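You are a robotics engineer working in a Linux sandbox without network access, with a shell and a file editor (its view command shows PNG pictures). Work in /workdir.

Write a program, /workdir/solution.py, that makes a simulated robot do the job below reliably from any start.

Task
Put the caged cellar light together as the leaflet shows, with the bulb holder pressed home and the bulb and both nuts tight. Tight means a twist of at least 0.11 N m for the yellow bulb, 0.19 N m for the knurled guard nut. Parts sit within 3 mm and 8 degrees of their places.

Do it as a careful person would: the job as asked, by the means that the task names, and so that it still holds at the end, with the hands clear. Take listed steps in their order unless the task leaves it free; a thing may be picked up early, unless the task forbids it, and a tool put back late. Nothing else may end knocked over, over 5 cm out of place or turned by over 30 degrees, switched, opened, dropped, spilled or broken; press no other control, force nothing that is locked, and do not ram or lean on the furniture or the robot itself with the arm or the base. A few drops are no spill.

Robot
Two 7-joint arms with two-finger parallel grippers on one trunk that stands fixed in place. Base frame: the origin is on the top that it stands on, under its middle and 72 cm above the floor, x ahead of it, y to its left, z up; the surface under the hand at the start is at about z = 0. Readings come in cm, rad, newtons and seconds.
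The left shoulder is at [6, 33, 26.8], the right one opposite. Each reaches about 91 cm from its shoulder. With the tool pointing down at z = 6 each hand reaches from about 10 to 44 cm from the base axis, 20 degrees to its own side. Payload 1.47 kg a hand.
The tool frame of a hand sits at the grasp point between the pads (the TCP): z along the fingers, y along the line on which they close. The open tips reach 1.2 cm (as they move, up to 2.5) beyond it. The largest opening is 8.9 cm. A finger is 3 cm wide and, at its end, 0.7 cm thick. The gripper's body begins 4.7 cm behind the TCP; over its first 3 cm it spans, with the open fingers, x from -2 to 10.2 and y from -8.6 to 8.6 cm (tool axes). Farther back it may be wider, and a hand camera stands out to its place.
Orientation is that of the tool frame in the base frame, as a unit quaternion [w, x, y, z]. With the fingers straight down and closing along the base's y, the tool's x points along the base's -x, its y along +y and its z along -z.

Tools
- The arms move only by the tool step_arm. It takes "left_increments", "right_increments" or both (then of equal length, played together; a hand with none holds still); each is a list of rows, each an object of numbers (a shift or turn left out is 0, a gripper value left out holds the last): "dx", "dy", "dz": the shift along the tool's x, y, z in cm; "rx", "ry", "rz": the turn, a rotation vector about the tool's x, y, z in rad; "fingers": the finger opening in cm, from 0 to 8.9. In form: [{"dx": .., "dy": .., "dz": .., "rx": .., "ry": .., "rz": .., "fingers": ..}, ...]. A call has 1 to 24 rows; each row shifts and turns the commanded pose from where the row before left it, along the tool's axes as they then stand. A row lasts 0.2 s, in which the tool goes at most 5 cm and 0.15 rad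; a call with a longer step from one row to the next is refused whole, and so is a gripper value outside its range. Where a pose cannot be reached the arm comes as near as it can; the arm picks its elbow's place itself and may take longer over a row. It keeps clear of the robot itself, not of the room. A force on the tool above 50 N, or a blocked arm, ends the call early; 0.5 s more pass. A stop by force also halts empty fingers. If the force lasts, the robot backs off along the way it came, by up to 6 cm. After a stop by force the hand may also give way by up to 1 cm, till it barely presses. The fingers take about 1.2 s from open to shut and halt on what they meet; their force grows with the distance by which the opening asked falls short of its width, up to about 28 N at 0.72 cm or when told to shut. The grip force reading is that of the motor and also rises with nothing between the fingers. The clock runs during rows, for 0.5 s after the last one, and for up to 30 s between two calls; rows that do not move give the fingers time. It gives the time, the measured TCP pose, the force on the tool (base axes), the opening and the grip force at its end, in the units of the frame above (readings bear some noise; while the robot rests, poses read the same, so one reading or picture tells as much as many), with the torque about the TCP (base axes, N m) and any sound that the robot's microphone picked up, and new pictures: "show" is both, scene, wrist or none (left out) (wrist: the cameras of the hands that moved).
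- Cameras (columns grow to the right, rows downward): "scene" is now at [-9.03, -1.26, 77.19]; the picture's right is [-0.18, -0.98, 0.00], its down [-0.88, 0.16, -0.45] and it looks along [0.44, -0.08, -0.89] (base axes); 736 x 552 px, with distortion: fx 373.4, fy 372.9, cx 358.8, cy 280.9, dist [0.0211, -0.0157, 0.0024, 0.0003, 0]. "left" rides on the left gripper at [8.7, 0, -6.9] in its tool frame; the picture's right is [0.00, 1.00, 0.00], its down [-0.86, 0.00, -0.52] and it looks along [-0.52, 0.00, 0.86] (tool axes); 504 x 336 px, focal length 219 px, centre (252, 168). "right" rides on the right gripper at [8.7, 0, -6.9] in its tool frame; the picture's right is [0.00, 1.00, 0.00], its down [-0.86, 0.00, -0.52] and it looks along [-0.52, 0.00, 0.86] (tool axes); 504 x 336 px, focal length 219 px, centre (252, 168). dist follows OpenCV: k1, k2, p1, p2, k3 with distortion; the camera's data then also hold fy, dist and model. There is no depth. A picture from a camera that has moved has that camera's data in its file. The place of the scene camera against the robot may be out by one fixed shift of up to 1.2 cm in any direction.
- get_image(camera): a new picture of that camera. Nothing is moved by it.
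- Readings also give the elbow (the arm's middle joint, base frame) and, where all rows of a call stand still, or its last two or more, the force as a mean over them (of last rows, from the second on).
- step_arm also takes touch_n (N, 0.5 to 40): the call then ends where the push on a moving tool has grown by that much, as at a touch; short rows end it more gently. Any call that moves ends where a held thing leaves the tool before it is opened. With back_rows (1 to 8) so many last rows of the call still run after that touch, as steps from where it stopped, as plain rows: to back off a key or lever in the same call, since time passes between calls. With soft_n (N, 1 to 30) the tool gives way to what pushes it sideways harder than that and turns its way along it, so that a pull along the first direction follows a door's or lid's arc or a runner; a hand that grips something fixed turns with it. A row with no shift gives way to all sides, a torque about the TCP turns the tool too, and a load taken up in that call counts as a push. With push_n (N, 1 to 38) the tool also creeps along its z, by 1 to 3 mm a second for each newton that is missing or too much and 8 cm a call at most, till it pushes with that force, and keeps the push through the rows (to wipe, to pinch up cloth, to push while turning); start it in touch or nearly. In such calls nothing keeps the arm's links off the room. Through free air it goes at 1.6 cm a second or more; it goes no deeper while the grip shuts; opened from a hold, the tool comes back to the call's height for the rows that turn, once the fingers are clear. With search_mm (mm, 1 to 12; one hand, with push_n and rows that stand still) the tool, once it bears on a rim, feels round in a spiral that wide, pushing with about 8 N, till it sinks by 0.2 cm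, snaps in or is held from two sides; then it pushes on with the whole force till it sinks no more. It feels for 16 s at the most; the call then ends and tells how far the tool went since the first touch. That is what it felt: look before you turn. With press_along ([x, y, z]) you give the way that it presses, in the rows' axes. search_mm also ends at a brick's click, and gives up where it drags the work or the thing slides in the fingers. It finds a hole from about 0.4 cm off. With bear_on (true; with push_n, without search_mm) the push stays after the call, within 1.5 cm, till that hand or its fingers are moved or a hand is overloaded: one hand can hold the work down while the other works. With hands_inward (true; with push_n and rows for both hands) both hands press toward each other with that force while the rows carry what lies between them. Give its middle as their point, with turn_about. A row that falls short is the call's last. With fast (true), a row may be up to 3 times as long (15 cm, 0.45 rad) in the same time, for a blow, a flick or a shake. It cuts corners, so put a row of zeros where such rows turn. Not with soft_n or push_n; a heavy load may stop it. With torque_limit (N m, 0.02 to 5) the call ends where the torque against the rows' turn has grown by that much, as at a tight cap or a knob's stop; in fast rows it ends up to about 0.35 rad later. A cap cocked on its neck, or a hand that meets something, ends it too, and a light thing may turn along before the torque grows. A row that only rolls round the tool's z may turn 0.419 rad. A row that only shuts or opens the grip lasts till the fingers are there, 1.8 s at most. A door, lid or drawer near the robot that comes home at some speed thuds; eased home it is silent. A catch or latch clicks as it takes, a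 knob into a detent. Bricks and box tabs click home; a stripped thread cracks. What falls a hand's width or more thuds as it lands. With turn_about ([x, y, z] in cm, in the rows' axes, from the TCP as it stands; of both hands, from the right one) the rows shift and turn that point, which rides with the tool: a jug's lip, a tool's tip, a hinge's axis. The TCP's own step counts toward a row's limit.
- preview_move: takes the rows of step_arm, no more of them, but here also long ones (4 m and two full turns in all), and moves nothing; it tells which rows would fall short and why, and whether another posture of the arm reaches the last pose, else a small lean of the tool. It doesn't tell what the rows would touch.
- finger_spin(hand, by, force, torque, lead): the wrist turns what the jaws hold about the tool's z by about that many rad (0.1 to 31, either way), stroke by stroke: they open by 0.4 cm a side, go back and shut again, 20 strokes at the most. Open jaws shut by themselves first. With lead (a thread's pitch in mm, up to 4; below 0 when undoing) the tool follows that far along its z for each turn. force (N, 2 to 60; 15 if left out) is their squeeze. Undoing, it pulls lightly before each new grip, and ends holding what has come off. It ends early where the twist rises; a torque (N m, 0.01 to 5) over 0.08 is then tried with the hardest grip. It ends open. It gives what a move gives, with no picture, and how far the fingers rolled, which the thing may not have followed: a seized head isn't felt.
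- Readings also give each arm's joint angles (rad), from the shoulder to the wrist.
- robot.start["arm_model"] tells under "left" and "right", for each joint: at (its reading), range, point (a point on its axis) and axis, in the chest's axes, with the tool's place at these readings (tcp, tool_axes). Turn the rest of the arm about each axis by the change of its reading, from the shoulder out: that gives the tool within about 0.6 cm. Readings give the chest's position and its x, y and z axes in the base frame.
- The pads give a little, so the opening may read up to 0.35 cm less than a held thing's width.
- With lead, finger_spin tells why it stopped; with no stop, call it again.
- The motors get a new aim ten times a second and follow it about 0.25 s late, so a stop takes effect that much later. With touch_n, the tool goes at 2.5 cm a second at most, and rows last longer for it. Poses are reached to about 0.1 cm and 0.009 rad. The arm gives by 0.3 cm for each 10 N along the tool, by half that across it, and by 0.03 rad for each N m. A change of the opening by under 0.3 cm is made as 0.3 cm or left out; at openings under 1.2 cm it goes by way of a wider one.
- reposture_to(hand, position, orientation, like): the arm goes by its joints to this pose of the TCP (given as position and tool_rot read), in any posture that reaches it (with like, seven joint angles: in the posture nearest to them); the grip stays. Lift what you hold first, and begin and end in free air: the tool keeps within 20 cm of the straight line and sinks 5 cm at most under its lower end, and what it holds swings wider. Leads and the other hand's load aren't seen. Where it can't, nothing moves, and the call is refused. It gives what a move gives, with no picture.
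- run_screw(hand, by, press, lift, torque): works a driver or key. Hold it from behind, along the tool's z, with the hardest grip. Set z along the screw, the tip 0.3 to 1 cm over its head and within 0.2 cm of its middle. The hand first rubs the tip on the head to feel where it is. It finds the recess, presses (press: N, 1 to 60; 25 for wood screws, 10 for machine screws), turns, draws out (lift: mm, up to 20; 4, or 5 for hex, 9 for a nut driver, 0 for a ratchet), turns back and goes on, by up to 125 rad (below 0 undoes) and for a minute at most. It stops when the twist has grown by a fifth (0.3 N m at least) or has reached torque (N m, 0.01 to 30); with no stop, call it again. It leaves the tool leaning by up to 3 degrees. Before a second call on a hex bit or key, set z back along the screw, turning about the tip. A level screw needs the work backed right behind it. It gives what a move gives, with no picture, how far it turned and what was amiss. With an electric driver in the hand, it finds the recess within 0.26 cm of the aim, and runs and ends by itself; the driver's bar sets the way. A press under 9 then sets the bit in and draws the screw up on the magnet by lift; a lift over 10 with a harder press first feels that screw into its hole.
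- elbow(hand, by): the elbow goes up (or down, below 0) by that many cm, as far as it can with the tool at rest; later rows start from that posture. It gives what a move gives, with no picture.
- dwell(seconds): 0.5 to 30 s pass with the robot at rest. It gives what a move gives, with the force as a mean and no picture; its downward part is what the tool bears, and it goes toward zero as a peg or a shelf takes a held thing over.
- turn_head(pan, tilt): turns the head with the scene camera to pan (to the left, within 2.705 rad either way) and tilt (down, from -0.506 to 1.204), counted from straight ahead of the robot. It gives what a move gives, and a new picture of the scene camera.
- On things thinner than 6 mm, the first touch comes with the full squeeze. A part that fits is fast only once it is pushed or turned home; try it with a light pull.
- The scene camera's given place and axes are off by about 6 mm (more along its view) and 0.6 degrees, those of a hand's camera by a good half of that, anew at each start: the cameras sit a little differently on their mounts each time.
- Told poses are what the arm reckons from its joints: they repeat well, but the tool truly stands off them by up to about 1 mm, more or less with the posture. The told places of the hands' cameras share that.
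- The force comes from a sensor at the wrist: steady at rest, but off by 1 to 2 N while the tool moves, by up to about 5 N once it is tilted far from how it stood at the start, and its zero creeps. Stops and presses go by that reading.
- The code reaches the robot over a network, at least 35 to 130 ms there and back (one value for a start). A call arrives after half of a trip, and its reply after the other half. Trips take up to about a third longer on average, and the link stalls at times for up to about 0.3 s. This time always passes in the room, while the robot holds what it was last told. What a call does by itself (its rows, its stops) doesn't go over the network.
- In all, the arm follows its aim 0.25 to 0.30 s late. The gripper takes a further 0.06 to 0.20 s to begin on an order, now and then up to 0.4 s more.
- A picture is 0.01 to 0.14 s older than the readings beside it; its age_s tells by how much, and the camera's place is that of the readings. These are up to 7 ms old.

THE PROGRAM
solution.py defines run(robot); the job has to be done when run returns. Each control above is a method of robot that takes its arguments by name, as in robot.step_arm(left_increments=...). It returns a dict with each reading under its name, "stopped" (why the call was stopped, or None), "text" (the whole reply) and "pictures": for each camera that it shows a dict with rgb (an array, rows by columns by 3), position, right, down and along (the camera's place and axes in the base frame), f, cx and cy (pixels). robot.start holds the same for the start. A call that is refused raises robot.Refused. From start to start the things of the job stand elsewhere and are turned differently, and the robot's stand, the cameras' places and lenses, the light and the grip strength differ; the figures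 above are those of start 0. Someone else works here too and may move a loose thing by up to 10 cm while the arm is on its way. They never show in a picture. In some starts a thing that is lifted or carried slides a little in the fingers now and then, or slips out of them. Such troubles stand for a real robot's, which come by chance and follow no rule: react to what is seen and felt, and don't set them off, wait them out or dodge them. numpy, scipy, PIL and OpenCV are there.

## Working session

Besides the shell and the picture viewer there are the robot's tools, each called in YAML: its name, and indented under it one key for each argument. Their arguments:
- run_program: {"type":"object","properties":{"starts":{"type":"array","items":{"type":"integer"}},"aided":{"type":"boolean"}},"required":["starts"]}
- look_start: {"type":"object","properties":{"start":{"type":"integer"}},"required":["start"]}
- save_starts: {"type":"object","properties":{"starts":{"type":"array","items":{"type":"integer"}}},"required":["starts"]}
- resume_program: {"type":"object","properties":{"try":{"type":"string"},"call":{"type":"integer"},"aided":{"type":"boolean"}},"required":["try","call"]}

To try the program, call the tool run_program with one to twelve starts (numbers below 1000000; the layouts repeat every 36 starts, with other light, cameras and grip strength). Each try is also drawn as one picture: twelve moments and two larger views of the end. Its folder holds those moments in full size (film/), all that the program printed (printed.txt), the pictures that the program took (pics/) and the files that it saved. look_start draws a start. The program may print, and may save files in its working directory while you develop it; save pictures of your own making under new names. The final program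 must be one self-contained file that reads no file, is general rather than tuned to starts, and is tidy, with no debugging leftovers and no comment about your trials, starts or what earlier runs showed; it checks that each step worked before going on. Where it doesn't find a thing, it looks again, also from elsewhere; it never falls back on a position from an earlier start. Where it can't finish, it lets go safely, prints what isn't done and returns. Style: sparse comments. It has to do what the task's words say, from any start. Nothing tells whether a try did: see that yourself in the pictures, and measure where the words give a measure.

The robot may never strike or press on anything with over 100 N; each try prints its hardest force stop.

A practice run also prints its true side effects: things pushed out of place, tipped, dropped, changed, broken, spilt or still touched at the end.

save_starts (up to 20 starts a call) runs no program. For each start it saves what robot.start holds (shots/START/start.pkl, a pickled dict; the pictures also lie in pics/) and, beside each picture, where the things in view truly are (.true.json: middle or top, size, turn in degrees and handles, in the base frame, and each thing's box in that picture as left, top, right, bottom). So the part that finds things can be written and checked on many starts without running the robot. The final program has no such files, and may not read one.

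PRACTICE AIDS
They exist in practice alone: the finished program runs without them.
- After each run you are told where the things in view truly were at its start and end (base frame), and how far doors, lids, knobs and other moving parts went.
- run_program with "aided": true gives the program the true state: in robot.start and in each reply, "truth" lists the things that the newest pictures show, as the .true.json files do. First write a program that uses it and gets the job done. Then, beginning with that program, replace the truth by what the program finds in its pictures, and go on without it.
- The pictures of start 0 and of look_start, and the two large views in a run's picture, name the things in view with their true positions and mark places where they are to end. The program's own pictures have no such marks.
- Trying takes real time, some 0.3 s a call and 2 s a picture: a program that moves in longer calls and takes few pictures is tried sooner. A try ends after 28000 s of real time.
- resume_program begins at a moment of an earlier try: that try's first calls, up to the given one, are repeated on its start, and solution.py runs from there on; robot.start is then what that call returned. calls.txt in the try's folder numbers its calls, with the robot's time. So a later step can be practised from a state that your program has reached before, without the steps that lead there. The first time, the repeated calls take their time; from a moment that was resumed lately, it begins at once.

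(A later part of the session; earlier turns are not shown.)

View /tmp/m1.png

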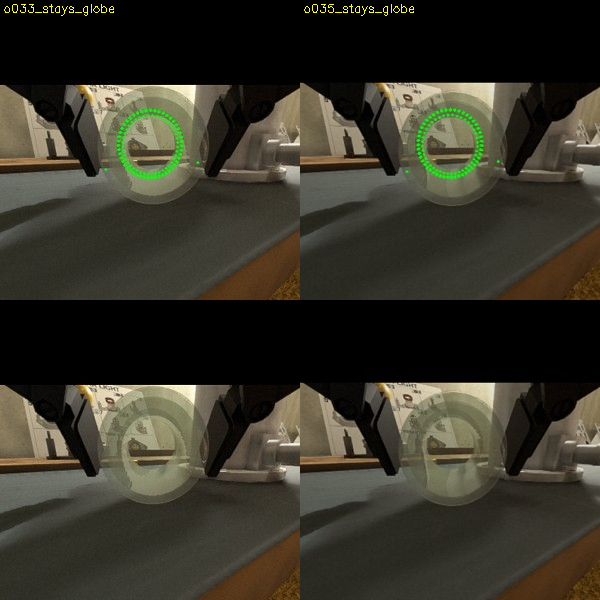

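View /tmp/m.png

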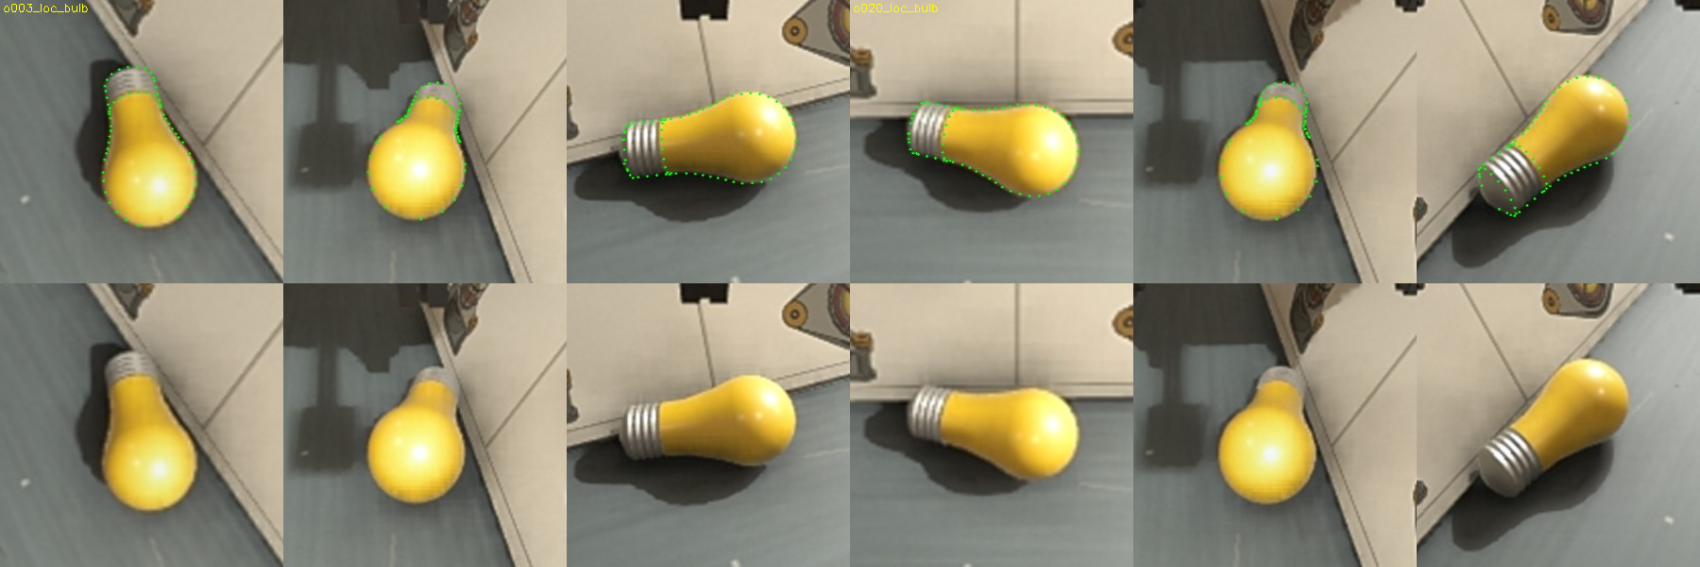

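```bash
cd /workdir; wc -l src/*; cat dev/build.py
```

```text
   326 src/a_geometry.py
   156 src/b_models.py
    93 src/c_kinematics.py
   248 src/d_vision.py
   406 src/e_arm.py
   136 src/f_search.py
   252 src/g_grasps.py
   166 src/h_rig.py
   316 src/i_job.py
  2099 total
"""build.py [dev files...]: concatenates src into solution.py; dev files are appended."""
import sys,glob,re
parts=sorted(glob.glob('/workdir/src/[a-z]_*.py'))+sys.argv[1:]
out=[]
for p in parts:
    t=''.join(l for l in open(p) if '# build: drop' not in l).strip('\n')
    out.append(t)
open('/workdir/solution.py','w').write('\n\n\n'.join(out)+'\n')
```

```bash
cd /workdir; cat src/e_arm.py
```

```text
from d_vision import *  # build: drop

DOWN = np.diag([-1.0, 1.0, -1.0])
CAMERA = pose((8.7, 0, -6.9), np.array([[0, 1, 0], [-0.856, 0, -0.517], [-0.517, 0, 0.856]]).T)
GIVE = np.array([0.015, 0.015, 0.03])
# Parked, an arm leans away from the work and turns the bulge of its shoulder away from it.
PARKED = np.array([-2.2, 0.25, 1.55, 1.58, -0.25, 1.55, 0])
# Spheres round the wrist and the hand, in the tool frame.
HAND_BALLS = np.array([(9.3, 0, -8.3), (0, 3.5, -5), (0, -3.5, -5), (0, 0, -0.5)]), np.array([3.2, 4, 4, 3.5])


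class Trouble(Exception):
    """A step did not go as planned."""


class Refusal(Trouble):
    """The robot would not make a move."""


def spare_room(points, needs, obstacles, enough=2.0):
    """For each set of points, the least distance to an obstacle beyond what the points need."""
    spare, within = np.full(len(points), enough), enough + np.max(needs)
    columns = np.ascontiguousarray(points.transpose(0, 2, 1))
    low, high = columns.min(2) - within, columns.max(2) + within
    for thing in obstacles:
        box = apply(thing.T, thing.shape.corners)
        near = ((box.min(0) < high) & (box.max(0) > low)).all(1)
        if near.any():
            spare[near] = np.minimum(spare[near], (thing.distance(points[near], within) - needs).min(1))
    return spare


def carried(tools, points):
    return points @ tools[:, :3, :3].transpose(0, 2, 1) + tools[:, None, :3, 3]


def hand_room(tools, width, obstacles, load=None):
    """Spare room of the hand, and of the points that it carries, at each tool pose."""
    _, points, needs = hand(width)
    if load is not None:
        points, needs = np.r_[points, load], np.r_[needs, np.zeros(len(load))]
    spare = spare_room(carried(tools, points[::7]), needs[::7], obstacles)
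    free = spare > -0.5
    if free.any():
        spare[free] = spare_room(carried(tools[free], points), needs, obstacles)
    return spare


def steps(start, goal, stride):
    count = int(max(norm(goal[:3, 3] - start[:3, 3]) / stride, norm(turn_between(start, goal)) / 0.1)) + 1
    return [between(start, goal, (k + 1) / count) for k in range(count)]


def ranked(postures, costs):
    """The postures that are of use and differ from each other, the best first."""
    kept = []
    for k in np.argsort(costs):
        if np.isfinite(costs[k]) and all(np.abs(postures[k] - q).max() > 0.5 for q in kept):
            kept.append(postures[k])
    return kept


class Arm:
    """One arm: where it is, where it may go, and the calls that take it there."""

    def __init__(self, rig, side):
        self.rig, self.side = rig, side
        start = rig.robot.start
        self.linkage = Linkage(start['arm_model'][side], pose(start['chest position'], np.transpose(start['chest axes'])))
        self.mount, self.caution = Mount(), 0.0
        self.held, self.grip, self.span = None, None, 0.0
        self.aimed, self.idle_force = self.pose, np.zeros(3)

    def read(self, name):
        return np.array(self.rig.state[f'{self.side}_{name}'])

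    @property
    def other(self):
        return next(arm for arm in self.rig.arms if arm is not self)

    @property
    def pose(self):
        return pose(self.read('position'), Rotation.from_quat(np.roll(self.read('tool_rot'), -1)).as_matrix())

    @property
    def joints(self):
        return self.read('joint angles')

    @property
    def width(self):
        return float(self.read('width'))

    @property
    def push(self):
        return self.read('ft_force') - self.idle_force

    def twist(self, point):
        """The torque on the hand about the upright line through the point."""
        return (self.read('wrist_torque') + np.cross(self.pose[:3, 3] - point, self.push) / 100)[2]

    @property
    def load(self):
        return apply(self.grip, self.held.shape.skin) if self.held else None

    def hold(self, part, grip):
        """Notes that the fingers have shut on the part; they centre it and square it to the grip that was meant."""
        self.held, self.span = part, self.width
        self.grip = shifted(grip, (local(self.pose, part.middle) - apply(grip, part.shape.middle)) * (1, 0, 1))
        part.T = self.pose @ self.grip

    def lose(self):
        part, self.held = self.held, None
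        part.T, part.left_at = None, part.middle
        raise Trouble(f'the {part.name} has left the hand')

    def body(self, q=None):
        """The hand and the links as obstacles, now or in posture q."""
        balls, tools = self.linkage.balls(self.joints if q is None else q)
        return [Thing(hand(self.width)[0], self.pose if q is None else tools[0]),
                Thing(Shape([Balls(balls[0], Linkage.RADII + self.other.caution)]), np.eye(4))]

    def obstacles(self, alone=False):
        """What this arm has to keep clear of; `alone` takes the other arm as parked."""
        things = [t for t in self.rig.things if t.T is not None and t is not self.held]
        return things + self.other.body(PARKED if alone else None)

    def tool_room(self, tools, obstacles):
        """Spare room of the hand and of its load, which keeps farther off the robot than off other things."""
        room = hand_room(tools, self.width, obstacles, self.load)
        if not self.held:
            return room
        robot = [self.rig.mast, *(arm.linkage.column for arm in self.rig.arms)]
        return np.minimum(room, spare_room(carried(tools, self.load[::3]), 2.2 + self.caution, robot))

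    def links_room(self, q, obstacles):
        """Spare room of the links against the obstacles, and of the wrist and the hand against the robot."""
        balls, tools = self.linkage.balls(q)
        outer = np.concatenate([balls[:, 7:], carried(tools, HAND_BALLS[0])], 1)
        radii = np.r_[Linkage.RADII[7:], HAND_BALLS[1]]
        gaps = np.linalg.norm(outer[:, 3:, None] - balls[:, None, :8], axis=-1) - radii[3:, None] - Linkage.RADII[:8]
        links = [t for t in obstacles if isinstance(t.shape.bodies[0], Balls)]
        own = np.minimum(gaps.min((1, 2)), spare_room(outer, radii, [arm.linkage.column for arm in self.rig.arms], 4.0))
        return np.minimum.reduce([spare_room(balls, Linkage.RADII, obstacles, 4.0), own - 0.5 * self.caution,
                                  spare_room(outer[:, -4:], radii[-4:], links, 4.0)])

    def postures(self, paths, obstacles, seeds=4):
        """For each path of tool poses, some first postures and the cost of following it from them."""
        count = len(paths)
        starts = np.concatenate([self.linkage.seeds(paths[:, 0], seeds), np.tile(self.joints, (count, 1, 1))], 1)
        paths = np.repeat(paths, seeds + 1, 0)
        q, cost = starts.reshape(-1, 7), np.zeros(len(paths))
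        live, first = np.arange(len(paths)), np.zeros((len(paths), 7))
        for k in range(paths.shape[1]):
            reached, fine = self.linkage.solve(paths[live, k], q)
            if k:
                fine &= np.abs(reached - q).max(1) < 1.3
            else:
                first = reached
            room = self.links_room(reached, obstacles)
            fine &= room > 0.3
            cost[live] = np.maximum(cost[live], self.linkage.strain(reached) + 0.15 * (4 - room))
            cost[live[~fine]] = np.inf
            live, q = live[fine], reached[fine]
            if not len(live):
                break
        across = np.maximum(-paths[:, 0, 1, 3] * np.sign(self.linkage.shoulder[1]), 0)
        cost += 0.04 * np.abs(first - self.joints).sum(1) + 0.025 * across + self.rig.whims(len(cost))
        return first.reshape(count, -1, 7), cost.reshape(count, -1)

    def efforts(self, paths, obstacles, seeds=4):
        return self.postures(paths, obstacles, seeds)[1].min(1)

    def postures_for(self, path, obstacles):
        q, cost = self.postures(np.array([path]), obstacles, 12)
        return ranked(q[0], cost[0])

    def passable(self, a, b, obstacles):
        q = np.linspace(a, b, int(np.abs(b - a).max() / 0.05) + 2)
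        room = self.links_room(q, obstacles)
        if room.min() < min(0.5, room[0]) - 0.2:
            return False
        tools = self.linkage.chain(q)[2]
        room = self.tool_room(tools, obstacles)
        gone = np.r_[0, np.cumsum(np.linalg.norm(np.diff(tools[:, :3, 3], axis=0), axis=1))]
        needed = np.minimum(np.minimum(room[0] + 0.15 * gone, room[-1] + 0.15 * (gone[-1] - gone)), 1.9) - 0.2
        return bool((room >= needed).all())

    def raised(self, q, by):
        return self.linkage.solve(shifted(self.linkage.chain(q)[2][0], by * Z), q)[0][0]

    def aloft(self, q, obstacles):
        """A posture above all that may lie about to which there is a free way from q, straight up or aslant."""
        tool, canopy = self.linkage.chain(q)[2][0], [self.rig.canopy]
        for ways in [Z], circle(0.35, 1, count=8)[0], circle(0.8, 1, count=8)[0], circle(1.5, 1, count=8)[0]:
            reached, found = np.tile(q, (len(ways), 1)), {}
            for by in np.arange(0, 30, 2.5):
                reached, fine = self.linkage.solve(np.array([shifted(tool, by * way) for way in ways]), reached)
                balls, tools = self.linkage.balls(reached)
                room = np.minimum(self.tool_room(tools, canopy), spare_room(balls, Linkage.RADII, canopy))
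                free = fine & (room > 1.5)
                if free.any():
                    free[free] = self.tool_room(tools[free], obstacles) > 0.2
                found = {k: reached[k] for k in np.flatnonzero(free)} | found
                if len(found) >= fine.sum():
                    break
            for end in sorted(found.values(), key=lambda end: -self.links_room(end, obstacles)[0]):
                if self.passable(q, end, obstacles):
                    return end

    def detour(self, start, end, obstacles):
        """Postures from start to end, found in a web of chance ones whose links are checked as they are needed."""
        chance = self.rig.chance
        nodes = start + chance.uniform(-0.2, 1.2, (500, 1)).clip(0, 1) * (end - start)
        nodes = (nodes + chance.normal(0, chance.uniform(0.05, 0.7, (500, 1)), (500, 7))).clip(*0.93 * self.linkage.range.T)
        tools = self.linkage.chain(nodes)[2]
        inside = (tools[:, 0, 3] > 0) & (tools[:, 2, 3] < 60)
        if self.held:
            inside &= np.abs(local(self.rig.board.T, tools[:, :3, 3])[:, 1]) < 30
        nodes = nodes[inside & (self.links_room(nodes, obstacles) > 1.5) & (self.tool_room(tools, obstacles) > 1.9)]
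        nodes = np.r_[[start, end], nodes]
        free = functools.cache(lambda a, b: self.passable(nodes[a], nodes[b], obstacles))
        costs = np.linalg.norm((nodes[:, None] - nodes) * (1, 1.5, 1, 1.2, 0.6, 0.6, 0.3), axis=2) ** 1.7
        for _ in range(200):
            onward, path = dijkstra(costs, indices=1, return_predecessors=True)[1], [0]
            while path[-1] > 1 or len(path) == 1:
                path.append(onward[path[-1]])
            if path[-1] < 0:
                return
            blocked = [(a, b) for a, b in zip(path, path[1:]) if not free(a, b)]
            for a, b in blocked:
                costs[a, b] = costs[b, a] = 0
            if not blocked:
                stops = [0]
                while stops[-1] != 1:
                    stops.append(next(b for b in reversed(path) if free(stops[-1], b)))
                return list(nodes[stops])

    def route(self, goal, high):
        """Postures by which the joints get to the goal without meeting anything."""
        start, end, obstacles = self.joints, goal, self.obstacles()
        if high:
            start, end = self.aloft(start, obstacles), self.aloft(end, obstacles)
            if start is None or end is None:
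                return
            obstacles.append(self.rig.canopy)
        for by in 0, 6, 14:
            stops = [start, self.raised((start + end) / 2, by), end] if by else [start, end]
            if all(self.passable(a, b, obstacles) for a, b in zip(stops, stops[1:])):
                return [*stops, goal]
        stops = self.detour(start, end, obstacles)
        return stops and [*stops, goal]

    def call(self, control, goal, **arguments):
        """Works a control that is to end at the goal, and keeps track of the pose that the arm is told to hold."""
        try:
            self.rig.state = getattr(self.rig.robot, control)(**arguments)
        except self.rig.robot.Refused as refusal:
            raise Refusal(f'{control} was refused: {refusal}')
        now, way = self.pose, goal[:3, 3] - self.aimed[:3, 3]
        likely = shifted(now, -now[:3, :3] @ (GIVE * (self.push @ now[:3, :3])))
        if self.rig.state['stopped'] and norm(way) > 0.01:
            goal = between(self.aimed, goal, (now[:3, 3] - self.aimed[:3, 3]) @ way / norm(way) ** 2)
        lost = norm(goal[:3, 3] - likely[:3, 3]) > 0.18 or norm(turn_between(goal, now)) > 0.025
        self.aimed = goal if not lost else likely if norm(self.push) > 3 else now
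        if self.held:
            self.held.T = now @ self.grip
            if self.width < 0.55 * self.span or 'left the tool' in (self.rig.state['stopped'] or ''):
                self.lose()
        return self.rig.state['stopped']

    def swing_to(self, q, depth=0):
        tools = self.linkage.chain(np.linspace(self.joints, q, 13))[2]
        points = tools[:, :3, 3]
        bulge = np.linalg.norm(points - np.linspace(points[0], points[-1], 13), axis=1).max()
        if depth < 3 and (bulge > 14 or points[:, 2].min() < min(points[0, 2], points[-1, 2]) - 3):
            self.swing_to((self.joints + q) / 2, depth + 1)
            return self.swing_to(q, depth + 1)
        quaternion = np.roll(Rotation.from_matrix(tools[-1, :3, :3]).as_quat(), 1)
        try:
            stopped = self.call('reposture_to', tools[-1], hand=self.side, position=points[-1].tolist(),
                                orientation=quaternion.tolist(), like=q.tolist())
        except Refusal:
            if 'fall short' in self.rig.robot.preview_move(**self.rows(tools[1:]))['text']:
                self.caution = min(self.caution + 1.2, 3.0)
                raise
            stopped = self.follow([step for a, b in zip(tools, tools[1:]) for step in steps(a, b, 2.0)], touch_n=15)
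        if stopped:
            raise Trouble(f'the {self.side} arm was stopped: {stopped}')
        self.idle_force = self.read('ft_force')

    def back_out(self):
        """Leaves a tight place in a straight line, the way that keeps most room."""
        back, obstacles = -self.aimed[:3, 2], self.obstacles()
        ways = [Z, back, unit(Z + back), *unit(circle(1, 1.5, count=8)[0])]
        paths = np.array([[shifted(self.aimed, by * way) for by in np.arange(0.5, 8.1, 0.5)] for way in ways])
        room = np.array([hand_room(path, self.width, obstacles, self.load) for path in paths])
        q, fine = self.linkage.solve(paths[:, -1], np.tile(self.joints, (len(ways), 1)))
        merit = 3 * np.minimum(room.min(1), 0.3) + np.minimum(room[:, -1], self.links_room(q, obstacles)) + np.array(ways)[:, 2]
        self.follow(paths[(merit - 9 * ~fine).argmax()], touch_n=8)

    def go(self, goals):
        """Goes to the first of the postures to which there is a free way, high over the work if there is one."""
        for high, goal in itertools.product((True, False), goals[:3]):
            route = self.route(goal, high)
            if route:
                for last, stop in zip([self.joints, *route], route):
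                    if np.abs(stop - last).max() > 0.01:
                        self.swing_to(stop)
                return True

    def travel(self, goals):
        for attempt in range(3 * bool(goals)):
            if attempt:
                self.back_out()
            if self.go(goals):
                return
        raise Trouble(f'the {self.side} arm finds no free way')

    @property
    def parking(self):
        return [np.r_[PARKED[:6], self.joints[6].clip(-2.6, 2.6)]]

    def park(self):
        """Takes the arm out of the way if it can; where the other one blocks it, that goes first."""
        with contextlib.suppress(Trouble):
            if np.abs(self.joints - PARKED)[:6].max() > 0.25 and not self.go(self.parking):
                if not self.other.held:
                    self.other.go(self.other.parking)
                self.travel([*self.parking, PARKED])

    def step_aside(self):
        """Draws the hand up and toward its own side, so that what it holds stays over the table."""
        aside = shifted(self.pose, (3, 18 * np.sign(self.linkage.shoulder[1]), 8))
        self.travel(self.postures_for([aside], self.obstacles()))

    def rows(self, path):
        stops = [self.aimed, *path]
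        rows = [np.r_[local(a, b[:3, 3]), turn_between(a, b) @ a[:3, :3]].round(6) for a, b in zip(stops, stops[1:])]
        return {f'{self.side}_increments': [dict(zip(('dx', 'dy', 'dz', 'rx', 'ry', 'rz'), row.tolist())) for row in rows]}

    def follow(self, path, **options):
        """Takes the tool through the poses, one to a row; tells why it was stopped, if it was."""
        for k in range(0, len(path), 24):
            stopped = self.call('step_arm', path[k:k + 24][-1], **self.rows(path[k:k + 24]), **options)
            if stopped:
                return stopped

    def move(self, goal, stride=2.0, **options):
        return self.follow(steps(self.aimed, goal, stride), **options)

    def lift(self, by, stride=1.0, **options):
        return self.move(shifted(self.aimed, by * Z), stride, **options)

    def press(self, force, **options):
        self.follow([self.aimed] * 6, push_n=force, press_along=(-self.aimed[2, :3]).tolist(), **options)

    def unload(self):
        """Takes back the give of the arm after it has pushed."""
        for _ in range(2):
            if norm(self.push) > 3:
                self.move(pose(self.pose[:3, 3], self.aimed[:3, :3]), 0.3)

    def open_aloft(self, width):
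        if abs(self.width - width) > 0.3:
            q = self.aloft(self.joints, self.obstacles())
            if q is not None and np.abs(q - self.joints).max() > 0.01:
                self.swing_to(q)
            self.fingers(width)

    def fingers(self, width):
        self.call('step_arm', self.aimed, **{f'{self.side}_increments': [{'fingers': float(np.clip(width, 0, OPEN))}]})
        return self.width

    def view(self, reply):
        return View(reply['pictures'][self.side], self.mount, self.pose, self.width, self.other.body())

    def picture(self):
        return self.view(self.rig.robot.get_image(camera=self.side))

    def viewpoints(self, points, distance, elevation, bearing=None, keep_off=()):
        """The postures with the best free view of the points from near the wished place."""
        target, obstacles = np.mean(points, 0), self.obstacles() + list(keep_off)
        wishes = np.array(list(itertools.product((0, 4, 9), (0, -12, 12, -24, 24), range(0, 360, 20), (0, 90, 180, 270))))
        wishes = wishes[np.abs(wishes[:, 1] + elevation - 52) < 38]
        cost = 0.08 * wishes[:, 0] + 0.03 * np.abs(wishes[:, 1]) + 0.1 * (wishes[:, 3] > 0)
        if bearing is None:
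            cost += 0.002 * np.abs(wrapped(wishes[:, 2] - heading(self.linkage.shoulder - target), 360))
        else:
            cost += 0.012 * np.abs(wrapped(wishes[:, 2:3] - bearing, 360)).min(1)
        found, totals = [], []
        for batch in np.array_split(np.argsort(cost), len(cost) // 60):
            if cost[batch[0]] > min(totals, default=np.inf) - 0.5:
                break
            farther, higher, around, roll = wishes[batch].T
            facing = Rotation.from_euler('ZYZ', np.c_[around, -90 - elevation - higher, roll - 90], True).as_matrix()
            cameras = poses(target - (distance + farther)[:, None] * facing[..., 2], facing @ turn(X, -8))
            tools = cameras @ inverse(CAMERA)
            free = hand_room(tools, self.width, obstacles) > 1.9
            if not free.any():
                continue
            q, effort = self.postures(tools[free, None], obstacles)
            hidden = [np.mean(np.any([t.hides(points, eye) for t in obstacles if t.shape.opaque], 0)) if fine else 1
                      for eye, fine in zip(cameras[free, :3, 3], np.isfinite(effort).any(1))]
            found += list(q[np.arange(len(q)), effort.argmin(1)])
            totals += list(cost[batch][free] + effort.min(1) + 4 * np.array(hidden))
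        return ranked(found, totals)
```

```bash
cd /workdir; cat src/g_grasps.py
```

```text
from f_search import *  # build: drop

LEANS = [0, *(side * lean for lean in (15, 30, 45, 54, 61, 72, 90, 120, 135, 150) for side in (1, -1))]
# Where on the pads a part is taken: how far from the finger tips, and how far off their middle.
PINCHES = [(2.2, 0), (1.5, 0), (1.1, 0), (0.8, 0), (0.55, 0),
           *((depth, side * aside) for depth, aside in ((1.1, 0.5), (0.8, 0.5), (0.8, 0.9), (0.55, 0.9)) for side in (1, -1))]
ROLLS = np.array([pose(R=turn(Z, a)) for a in range(0, 360, 15)])
HOVER = 6.0
THREAD = 0.49


class Hold:
    """A way to grip a shape, `width` wide, at one of the `stations` on its axis: from the sides or `endwise`."""

    def __init__(self, shape, width, stations, endwise=False):
        self.shape, self.width, self.opening, self.stations = shape, width, width + 1.6, stations
        self.R = turn(X, 90 * endwise)

    @functools.cache
    def grasps(self, lean):
        """Tool poses in the shape's frame that lean so against its axis, and how poor a grasp each is."""
        R = self.R @ turn(Y, lean) @ DOWN
        station, depth, aside = np.array([(s, *pinch) for s in self.stations for pinch in PINCHES]).T
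        tools = poses(np.outer(station, Z) - np.c_[aside, 0 * aside, finger_tip(self.width) - depth] @ R.T, R)
        poorness = (1.2 * np.maximum(1.2 - depth, 0) + 0.1 * np.abs(depth - 1.6) + 0.7 * np.abs(aside)
                    + 0.4 * (station != self.stations[0]))
        fits = hand_room(tools, self.width + 0.5, [Thing(self.shape, np.eye(4))]) > -0.02
        return tools[fits], poorness[fits]


class GasketHold(Hold):
    """The gasket gives when gripped across. It is picked by its WALL, but passes the bulb only held by its FACES."""
    THICKNESS = 0.5
    WALL = np.array([pose((0, 2.76, finger_tip(1.3)), DOWN @ turn(Z, a)) for a in (0, 180)])
    FACES = np.array([pose((2.75 + finger_tip(0.5), 0, 0.25), np.c_[Y, -Z, -X] @ turn(Z, a)) for a in (0, 180)])

    def grasps(self, lean):
        return self.WALL, np.zeros(len(self.WALL))


class Part(Thing):
    """A part of the light.

    It is mounted by the first of its `holds`; others serve to get it out of a tight place. It lies about at one
    of the `tilts` and may be put down at one of the `rests`. It goes to its `seat` on the base, and is lined up
    at each of the heights in `gates`. One that comes in `pieces`, a round core and a key, has to be turned the
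    right way too.
    """

    def __init__(self, name, holds, tilts, rests, seat, gates, pieces=None, leeway=0.25, torque=0.0):
        super().__init__(holds[0].shape)
        self.name, self.holds, self.hold, self.tilts, self.rests = name, holds, holds[0], tilts, rests
        self.seat, self.gates, self.leeway, self.torque = pose(seat), gates, leeway, torque
        self.core, self.key = pieces or (self.shape, None)
        self.size = np.linalg.norm(self.core.skin - self.core.middle, axis=1).max()
        self.seated, self.done, self.left_at = False, False, None

    def squared(self, T, across=Y):
        """Pose T turned about the part's axis, where that makes no difference, so that its y is level."""
        if self.key:
            return T
        axis = T[:3, 2]
        y = unit(np.cross(Z, axis)) if abs(axis[2]) < 0.995 else unit(across - (across @ axis) * axis)
        return pose(T[:3, 3], np.c_[np.cross(y, axis), y, axis])


class Site:
    """A pose of a part, at which it is to be taken or left by a hand that comes straight down.

    Unless the site is `keyed`, the part may be left there turned anyhow about its axis.
    """

    def __init__(self, rig, part, T, hold=None, drop=0.0, rise=HOVER, keyed=False):
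        self.arms, self.T, self.hold, self.drop, self.rise = rig.arms, T, hold or part.hold, drop, rise
        self.obstacles = [t for t in rig.things if t.T is not None and t is not part]
        self.keyed, self.tables = keyed, {}

    def room(self, tools):
        room, points = hand_room(tools, self.hold.width, self.obstacles), hand(self.hold.opening)[1][::5]
        for up in (0, *np.arange(2, self.rise + 1, 3)):
            free = room > 0
            if free.any():
                more = (spare_room(carried(tools[free], points) + up * Z, 0, self.obstacles) if up
                        else hand_room(tools[free], self.hold.opening, self.obstacles))
                room[free] = np.minimum(room[free], more)
        return room

    def table(self, lean):
        """Tool poses by grasp and roll, the gaps that they leave under the part, and their cost by arm."""
        if lean not in self.tables:
            tools = shifted(self.T, self.drop * Z) @ ROLLS @ self.hold.grasps(lean)[0][:, None]
            tilt = np.degrees(np.arccos(np.clip(-tools[..., 2, 2], -1, 1)))
            room = np.zeros(tilt.shape)
            if (tilt < 95).any():
                room[tilt < 95] = self.room(tools[tilt < 95])
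            lower = np.clip(room - 0.1, 0, self.drop)
            tools[..., 2, 3] -= lower
            gaps = self.drop - lower
            cost = np.where(room > 0, 2 * np.maximum(0.4 - room + lower, 0) + gaps, np.inf)
            effort = np.zeros((len(self.arms), 1, len(ROLLS)))
            rolls = np.flatnonzero(np.isfinite(cost).any(0))
            if len(rolls):
                paths = np.array([self.path(tools[cost[:, roll].argmin(), roll]) for roll in rolls])
                for a, arm in enumerate(self.arms):
                    effort[a, 0, rolls] = arm.efforts(paths, [*self.obstacles, *arm.other.body(PARKED)])
            self.tables[lean] = tools, gaps, cost + 0.7 * (tilt / 45) ** 2 + effort
        return self.tables[lean]

    def path(self, tool):
        return [shifted(tool, self.rise * Z), tool]


class Plan:
    """The best way for one arm to carry a part from one site to another."""

    def __init__(self, here, there, limit=np.inf):
        half = len(ROLLS) // 2
        self.cost, self.here, self.there, self.axis, self.away = np.inf, here, there, Z, there.rise * Z
        for lean in LEANS:
            poorness = here.hold.grasps(lean)[1] + 0.6 * bool(lean) + 0.008 * abs(lean)
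            least = poorness.min(initial=np.inf) + 0.7 * (lean / 45) ** 2 * (there.T[2, 2] > 0.9) + 0.3
            if least >= min(self.cost, limit) or np.isinf(here.table(lean)[2]).all():
                continue
            (picks, _, taking), (places, gaps, leaving) = here.table(lean), there.table(lean)
            onward = np.minimum(leaving, np.roll(leaving, half, 2)) if there.keyed else leaving.min(2, keepdims=True)
            total = taking + onward + poorness[:, None]
            if total.min() < self.cost:
                a, grasp, roll = np.unravel_index(total.argmin(), total.shape)
                last = min((roll % half, roll % half + half) if there.keyed else range(2 * half),
                           key=leaving[a, grasp].__getitem__)
                self.cost, self.arm, self.gap = total.min(), here.arms[a], gaps[grasp, last]
                self.pick, self.place = here.path(picks[grasp, roll]), there.path(places[grasp, last])


def backed(tool, by):
    return tool @ pose(-by * Z)


class Handover:
    """The best way for one arm to pick the gasket and pass it to the other, which lowers it from the side."""

    def __init__(self, rig, part):
        self.cost, self.here = np.inf, Site(rig, part, shifted(part.squared(part.T), 0.15 * Z))
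        seat, obstacles = (rig.base.T @ part.seat)[:3, 3], self.here.obstacles
        for tilt, rim in itertools.product((8, 11, 14, 18), (2.0, 2.4, 2.9)):
            poorness, gap = 0.35 * (tilt - 8) + 2 * (rim - 2), rim - 2.6 * np.sin(np.radians(tilt))
            if poorness + 2 > self.cost:
                continue
            rings = [pose(seat + gap * Z, turn(Z, bearing) @ turn(Y, -tilt)) for bearing in range(0, 360, 8)]
            tools = (np.array(rings)[:, None] @ GasketHold.FACES).reshape(-1, 4, 4)
            paths = np.array([[backed(shifted(tool, 17 * Z), 3), *(shifted(tool, up * Z) for up in (17, 10, 4, 0)),
                               backed(tool, 2.5), shifted(backed(tool, 2.5), 10 * Z)] for tool in tools])
            room = np.min([hand_room(paths[:, k], 1.3, obstacles) for k in range(paths.shape[1])], 0)
            free = np.flatnonzero(room > -0.05)
            for arm in rig.arms if len(free) else ():
                q, cost = arm.postures(paths[free], obstacles, 8)
                q, cost = q[np.arange(len(q)), cost.argmin(1)], cost.min(1)
                cost += [0.012 * angle(-tool[:3, 2], (arm.linkage.shoulder - seat) * (1, 1, 0)) for tool in tools[free]]
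                for k in np.argsort(cost):
                    if poorness + cost[k] + 1 < self.cost:
                        ring = rings[free[k] // 2]
                        self.consider(arm, q[k], paths[free[k]], shifted(ring, 17 * Z), gap, poorness + cost[k])
        if np.isinf(self.cost):
            raise Trouble('the hands find no way to bring the gasket to its seat')

    def consider(self, arm, q, path, ring, gap, cost):
        picks, _, taking = self.here.table(0)
        taking = taking[self.here.arms.index(arm.other)]
        offers = ring @ ROLLS[3:10] @ GasketHold.WALL[:, None]
        paths = np.array([[backed(tool, 4), tool] for tool in offers.reshape(-1, 4, 4)])
        obstacles = [*self.here.obstacles, *arm.body(q), *arm.body(arm.linkage.solve(path[1], q)[0][0])]
        postures, costs = arm.other.postures(paths, obstacles)
        efforts = costs.min(1) + np.where(hand_room(paths[:, 1], 3, obstacles) > 0.5, 0, np.inf)
        total = cost + 0.5 * (efforts.reshape(2, -1) + taking.min(1, keepdims=True) + 0.2 * np.abs(np.arange(-3, 4)))
        if total.min() < self.cost:
            best, grasp = total.argmin(), total.min(1).argmin()
            self.cost, self.giver, self.arm, self.gap, self.ring = total.min(), arm.other, arm, gap, ring
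            self.pick, self.offer = self.here.path(picks[grasp, taking[grasp].argmin()]), paths[best]
            self.place, self.axis, self.away = path, ring[:3, 2], path[5, :3, 3] - path[4, :3, 3]
            self.postures = {arm: q, arm.other: postures[best, costs[best].argmin()]}


def free_spots(rig, part):
    """Level places with the most room around them, the best first."""
    places = apply(rig.board.T, level(lattice((0, 0), (20, 28), 1.5).reshape(-1, 2), 0.0))
    radius = part.size + 1.5
    heights = ground(rig.board, places[:, None] + np.r_[circle(radius, 0)[0], circle(radius / 2, 0)[0]])
    places[:, 2] = heights.max(1)
    others = [t for t in rig.things if t.T is not None and t not in (part, rig.board, rig.table)]
    others += [arm.linkage.column for arm in rig.arms]
    room = np.min([t.distance(places + up * Z, 20) for t in others for up in (0.8, 6)], 0)
    room[(np.ptp(heights, axis=1) > 0.1) | (room < radius)] = -np.inf
    return [places[j] for (_, j), in peaks(room[None], places, 3, 9)]


def plan_carry(rig, part):
    """How to take the part to its seat, or else to a place from which that can be done."""
    seat = Site(rig, part, rig.base.T @ part.seat, rise=part.gates[0] - part.seat[2, 3] + 2, keyed=bool(part.key))
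    heres = [Site(rig, part, part.squared(part.T), hold) for hold in part.holds]
    best = Plan(heres[0], seat)
    worth = best.cost
    rests = ((spot, turn(Z, yaw) @ turn(Y, tilt)) for spot in free_spots(rig, part) for tilt in part.rests
             for yaw in ((90, 270, 0, 180, 45, 225, 135, 315) if tilt else (0,)))
    for k, (spot, R) in enumerate(rests):
        if worth < 7 + 0.7 * k:
            break
        T = pose(spot - (part.shape.skin @ R[2]).min() * Z - R @ part.shape.middle * (1, 1, 0), R)
        onward = Plan(Site(rig, part, T), seat, 8).cost
        for rank, here in enumerate(heres if onward < 8 else []):
            rest = onward / 2 + 2 + rank
            plan = Plan(here, Site(rig, part, T, here.hold, 1.2 * (part.shape is NUT)), 2 * (worth - rest))
            if plan.cost / 2 + rest < worth:
                best, worth = plan, plan.cost / 2 + rest
    if np.isinf(worth):
        raise Trouble(f'no hand can take the {part.name} as it lies')
    return best, best.there is seat


def swivelled(tool, point, degrees):
    R = turn(Z, degrees)
    return pose(point + R @ (tool[:3, 3] - point), R @ tool[:3, :3])


def plan_strokes(rig, part):
    """An arm that can screw the seated part down, and its path: from above to the part, and through one stroke."""
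    site, options = Site(rig, part, shifted(rig.base.T @ part.seat, -0.3 * Z)), []
    for lean in (0, 15, -15, 30, -30):
        tools, _, cost = site.table(lean)
        worst = cost = cost + part.hold.grasps(lean)[1][:, None] + 0.03 * abs(lean)
        for span in range(1, 9):
            worst = np.maximum(worst, np.roll(cost, span, 2))
            for a, grasp, roll in zip(*np.nonzero(np.isfinite(worst))):
                options.append((worst[a, grasp, roll] + 10 / span, rig.arms[a], tools[grasp, roll], 15 * span))
    for _, arm, tool, span in sorted(options, key=lambda option: option[0])[:60]:
        path = [*site.path(tool), *(swivelled(tool, part.T[:3, 3], -span * k / 3) for k in (1, 2, 3))]
        if arm.postures_for(path, arm.obstacles(True)):
            return arm, path, span
    raise Trouble(f'no hand can turn the {part.name}')


def light_parts():
    nut_holds = [Hold(NUT, 2.4, [1.05, 0.5]), Hold(NUT, 1.5, [0.75], endwise=True)]
    return [Part('bulb holder', [Hold(HOLDER, 3.6, [2.2]), Hold(HOLDER, 4.3, [0.4])], (0, 27, 99, 180), (99,), (0, 0, 5.5),
                 [7.2], HOLDER_PIECES, leeway=0.9),
            Part('collar', [Hold(COLLAR, 4.7, [1.2])], (0, 15, 30, 90), (0,), (0, 0, 6.3), [9.0]),
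            Part('bulb', [Hold(BULB, 4.2, [6.2]), Hold(BULB, 2.56, [1.5])], (82, 70, 96), (82,), (0, 0, 6.85), [9.0],
                 torque=0.11),
            Part('gasket', [GasketHold(GASKET, 1.28, [0.25])], (0, 15, 32), (), (0, 0, 4.22), [15.6, 9.2]),
            Part('globe', [Hold(GLOBE, 6.0, [7.0, 5.0])], (0, 11, 93), (93.7,), (0, 0, 4.7), [15.4, 9.0]),
            Part('guard', [Hold(GUARD, 2.2, [12.4])], (0, 8, 15, 95), (0,), (0, 0, 5.3), [16.6, 7.1], GUARD_PIECES),
            *(Part(f'{side} nut', nut_holds, (0, 27, 55, 90, 180), (0, 90), (0, y, 6.2), [7.1], torque=0.19)
              for side, y in (('left', STUD), ('right', -STUD)))]
```

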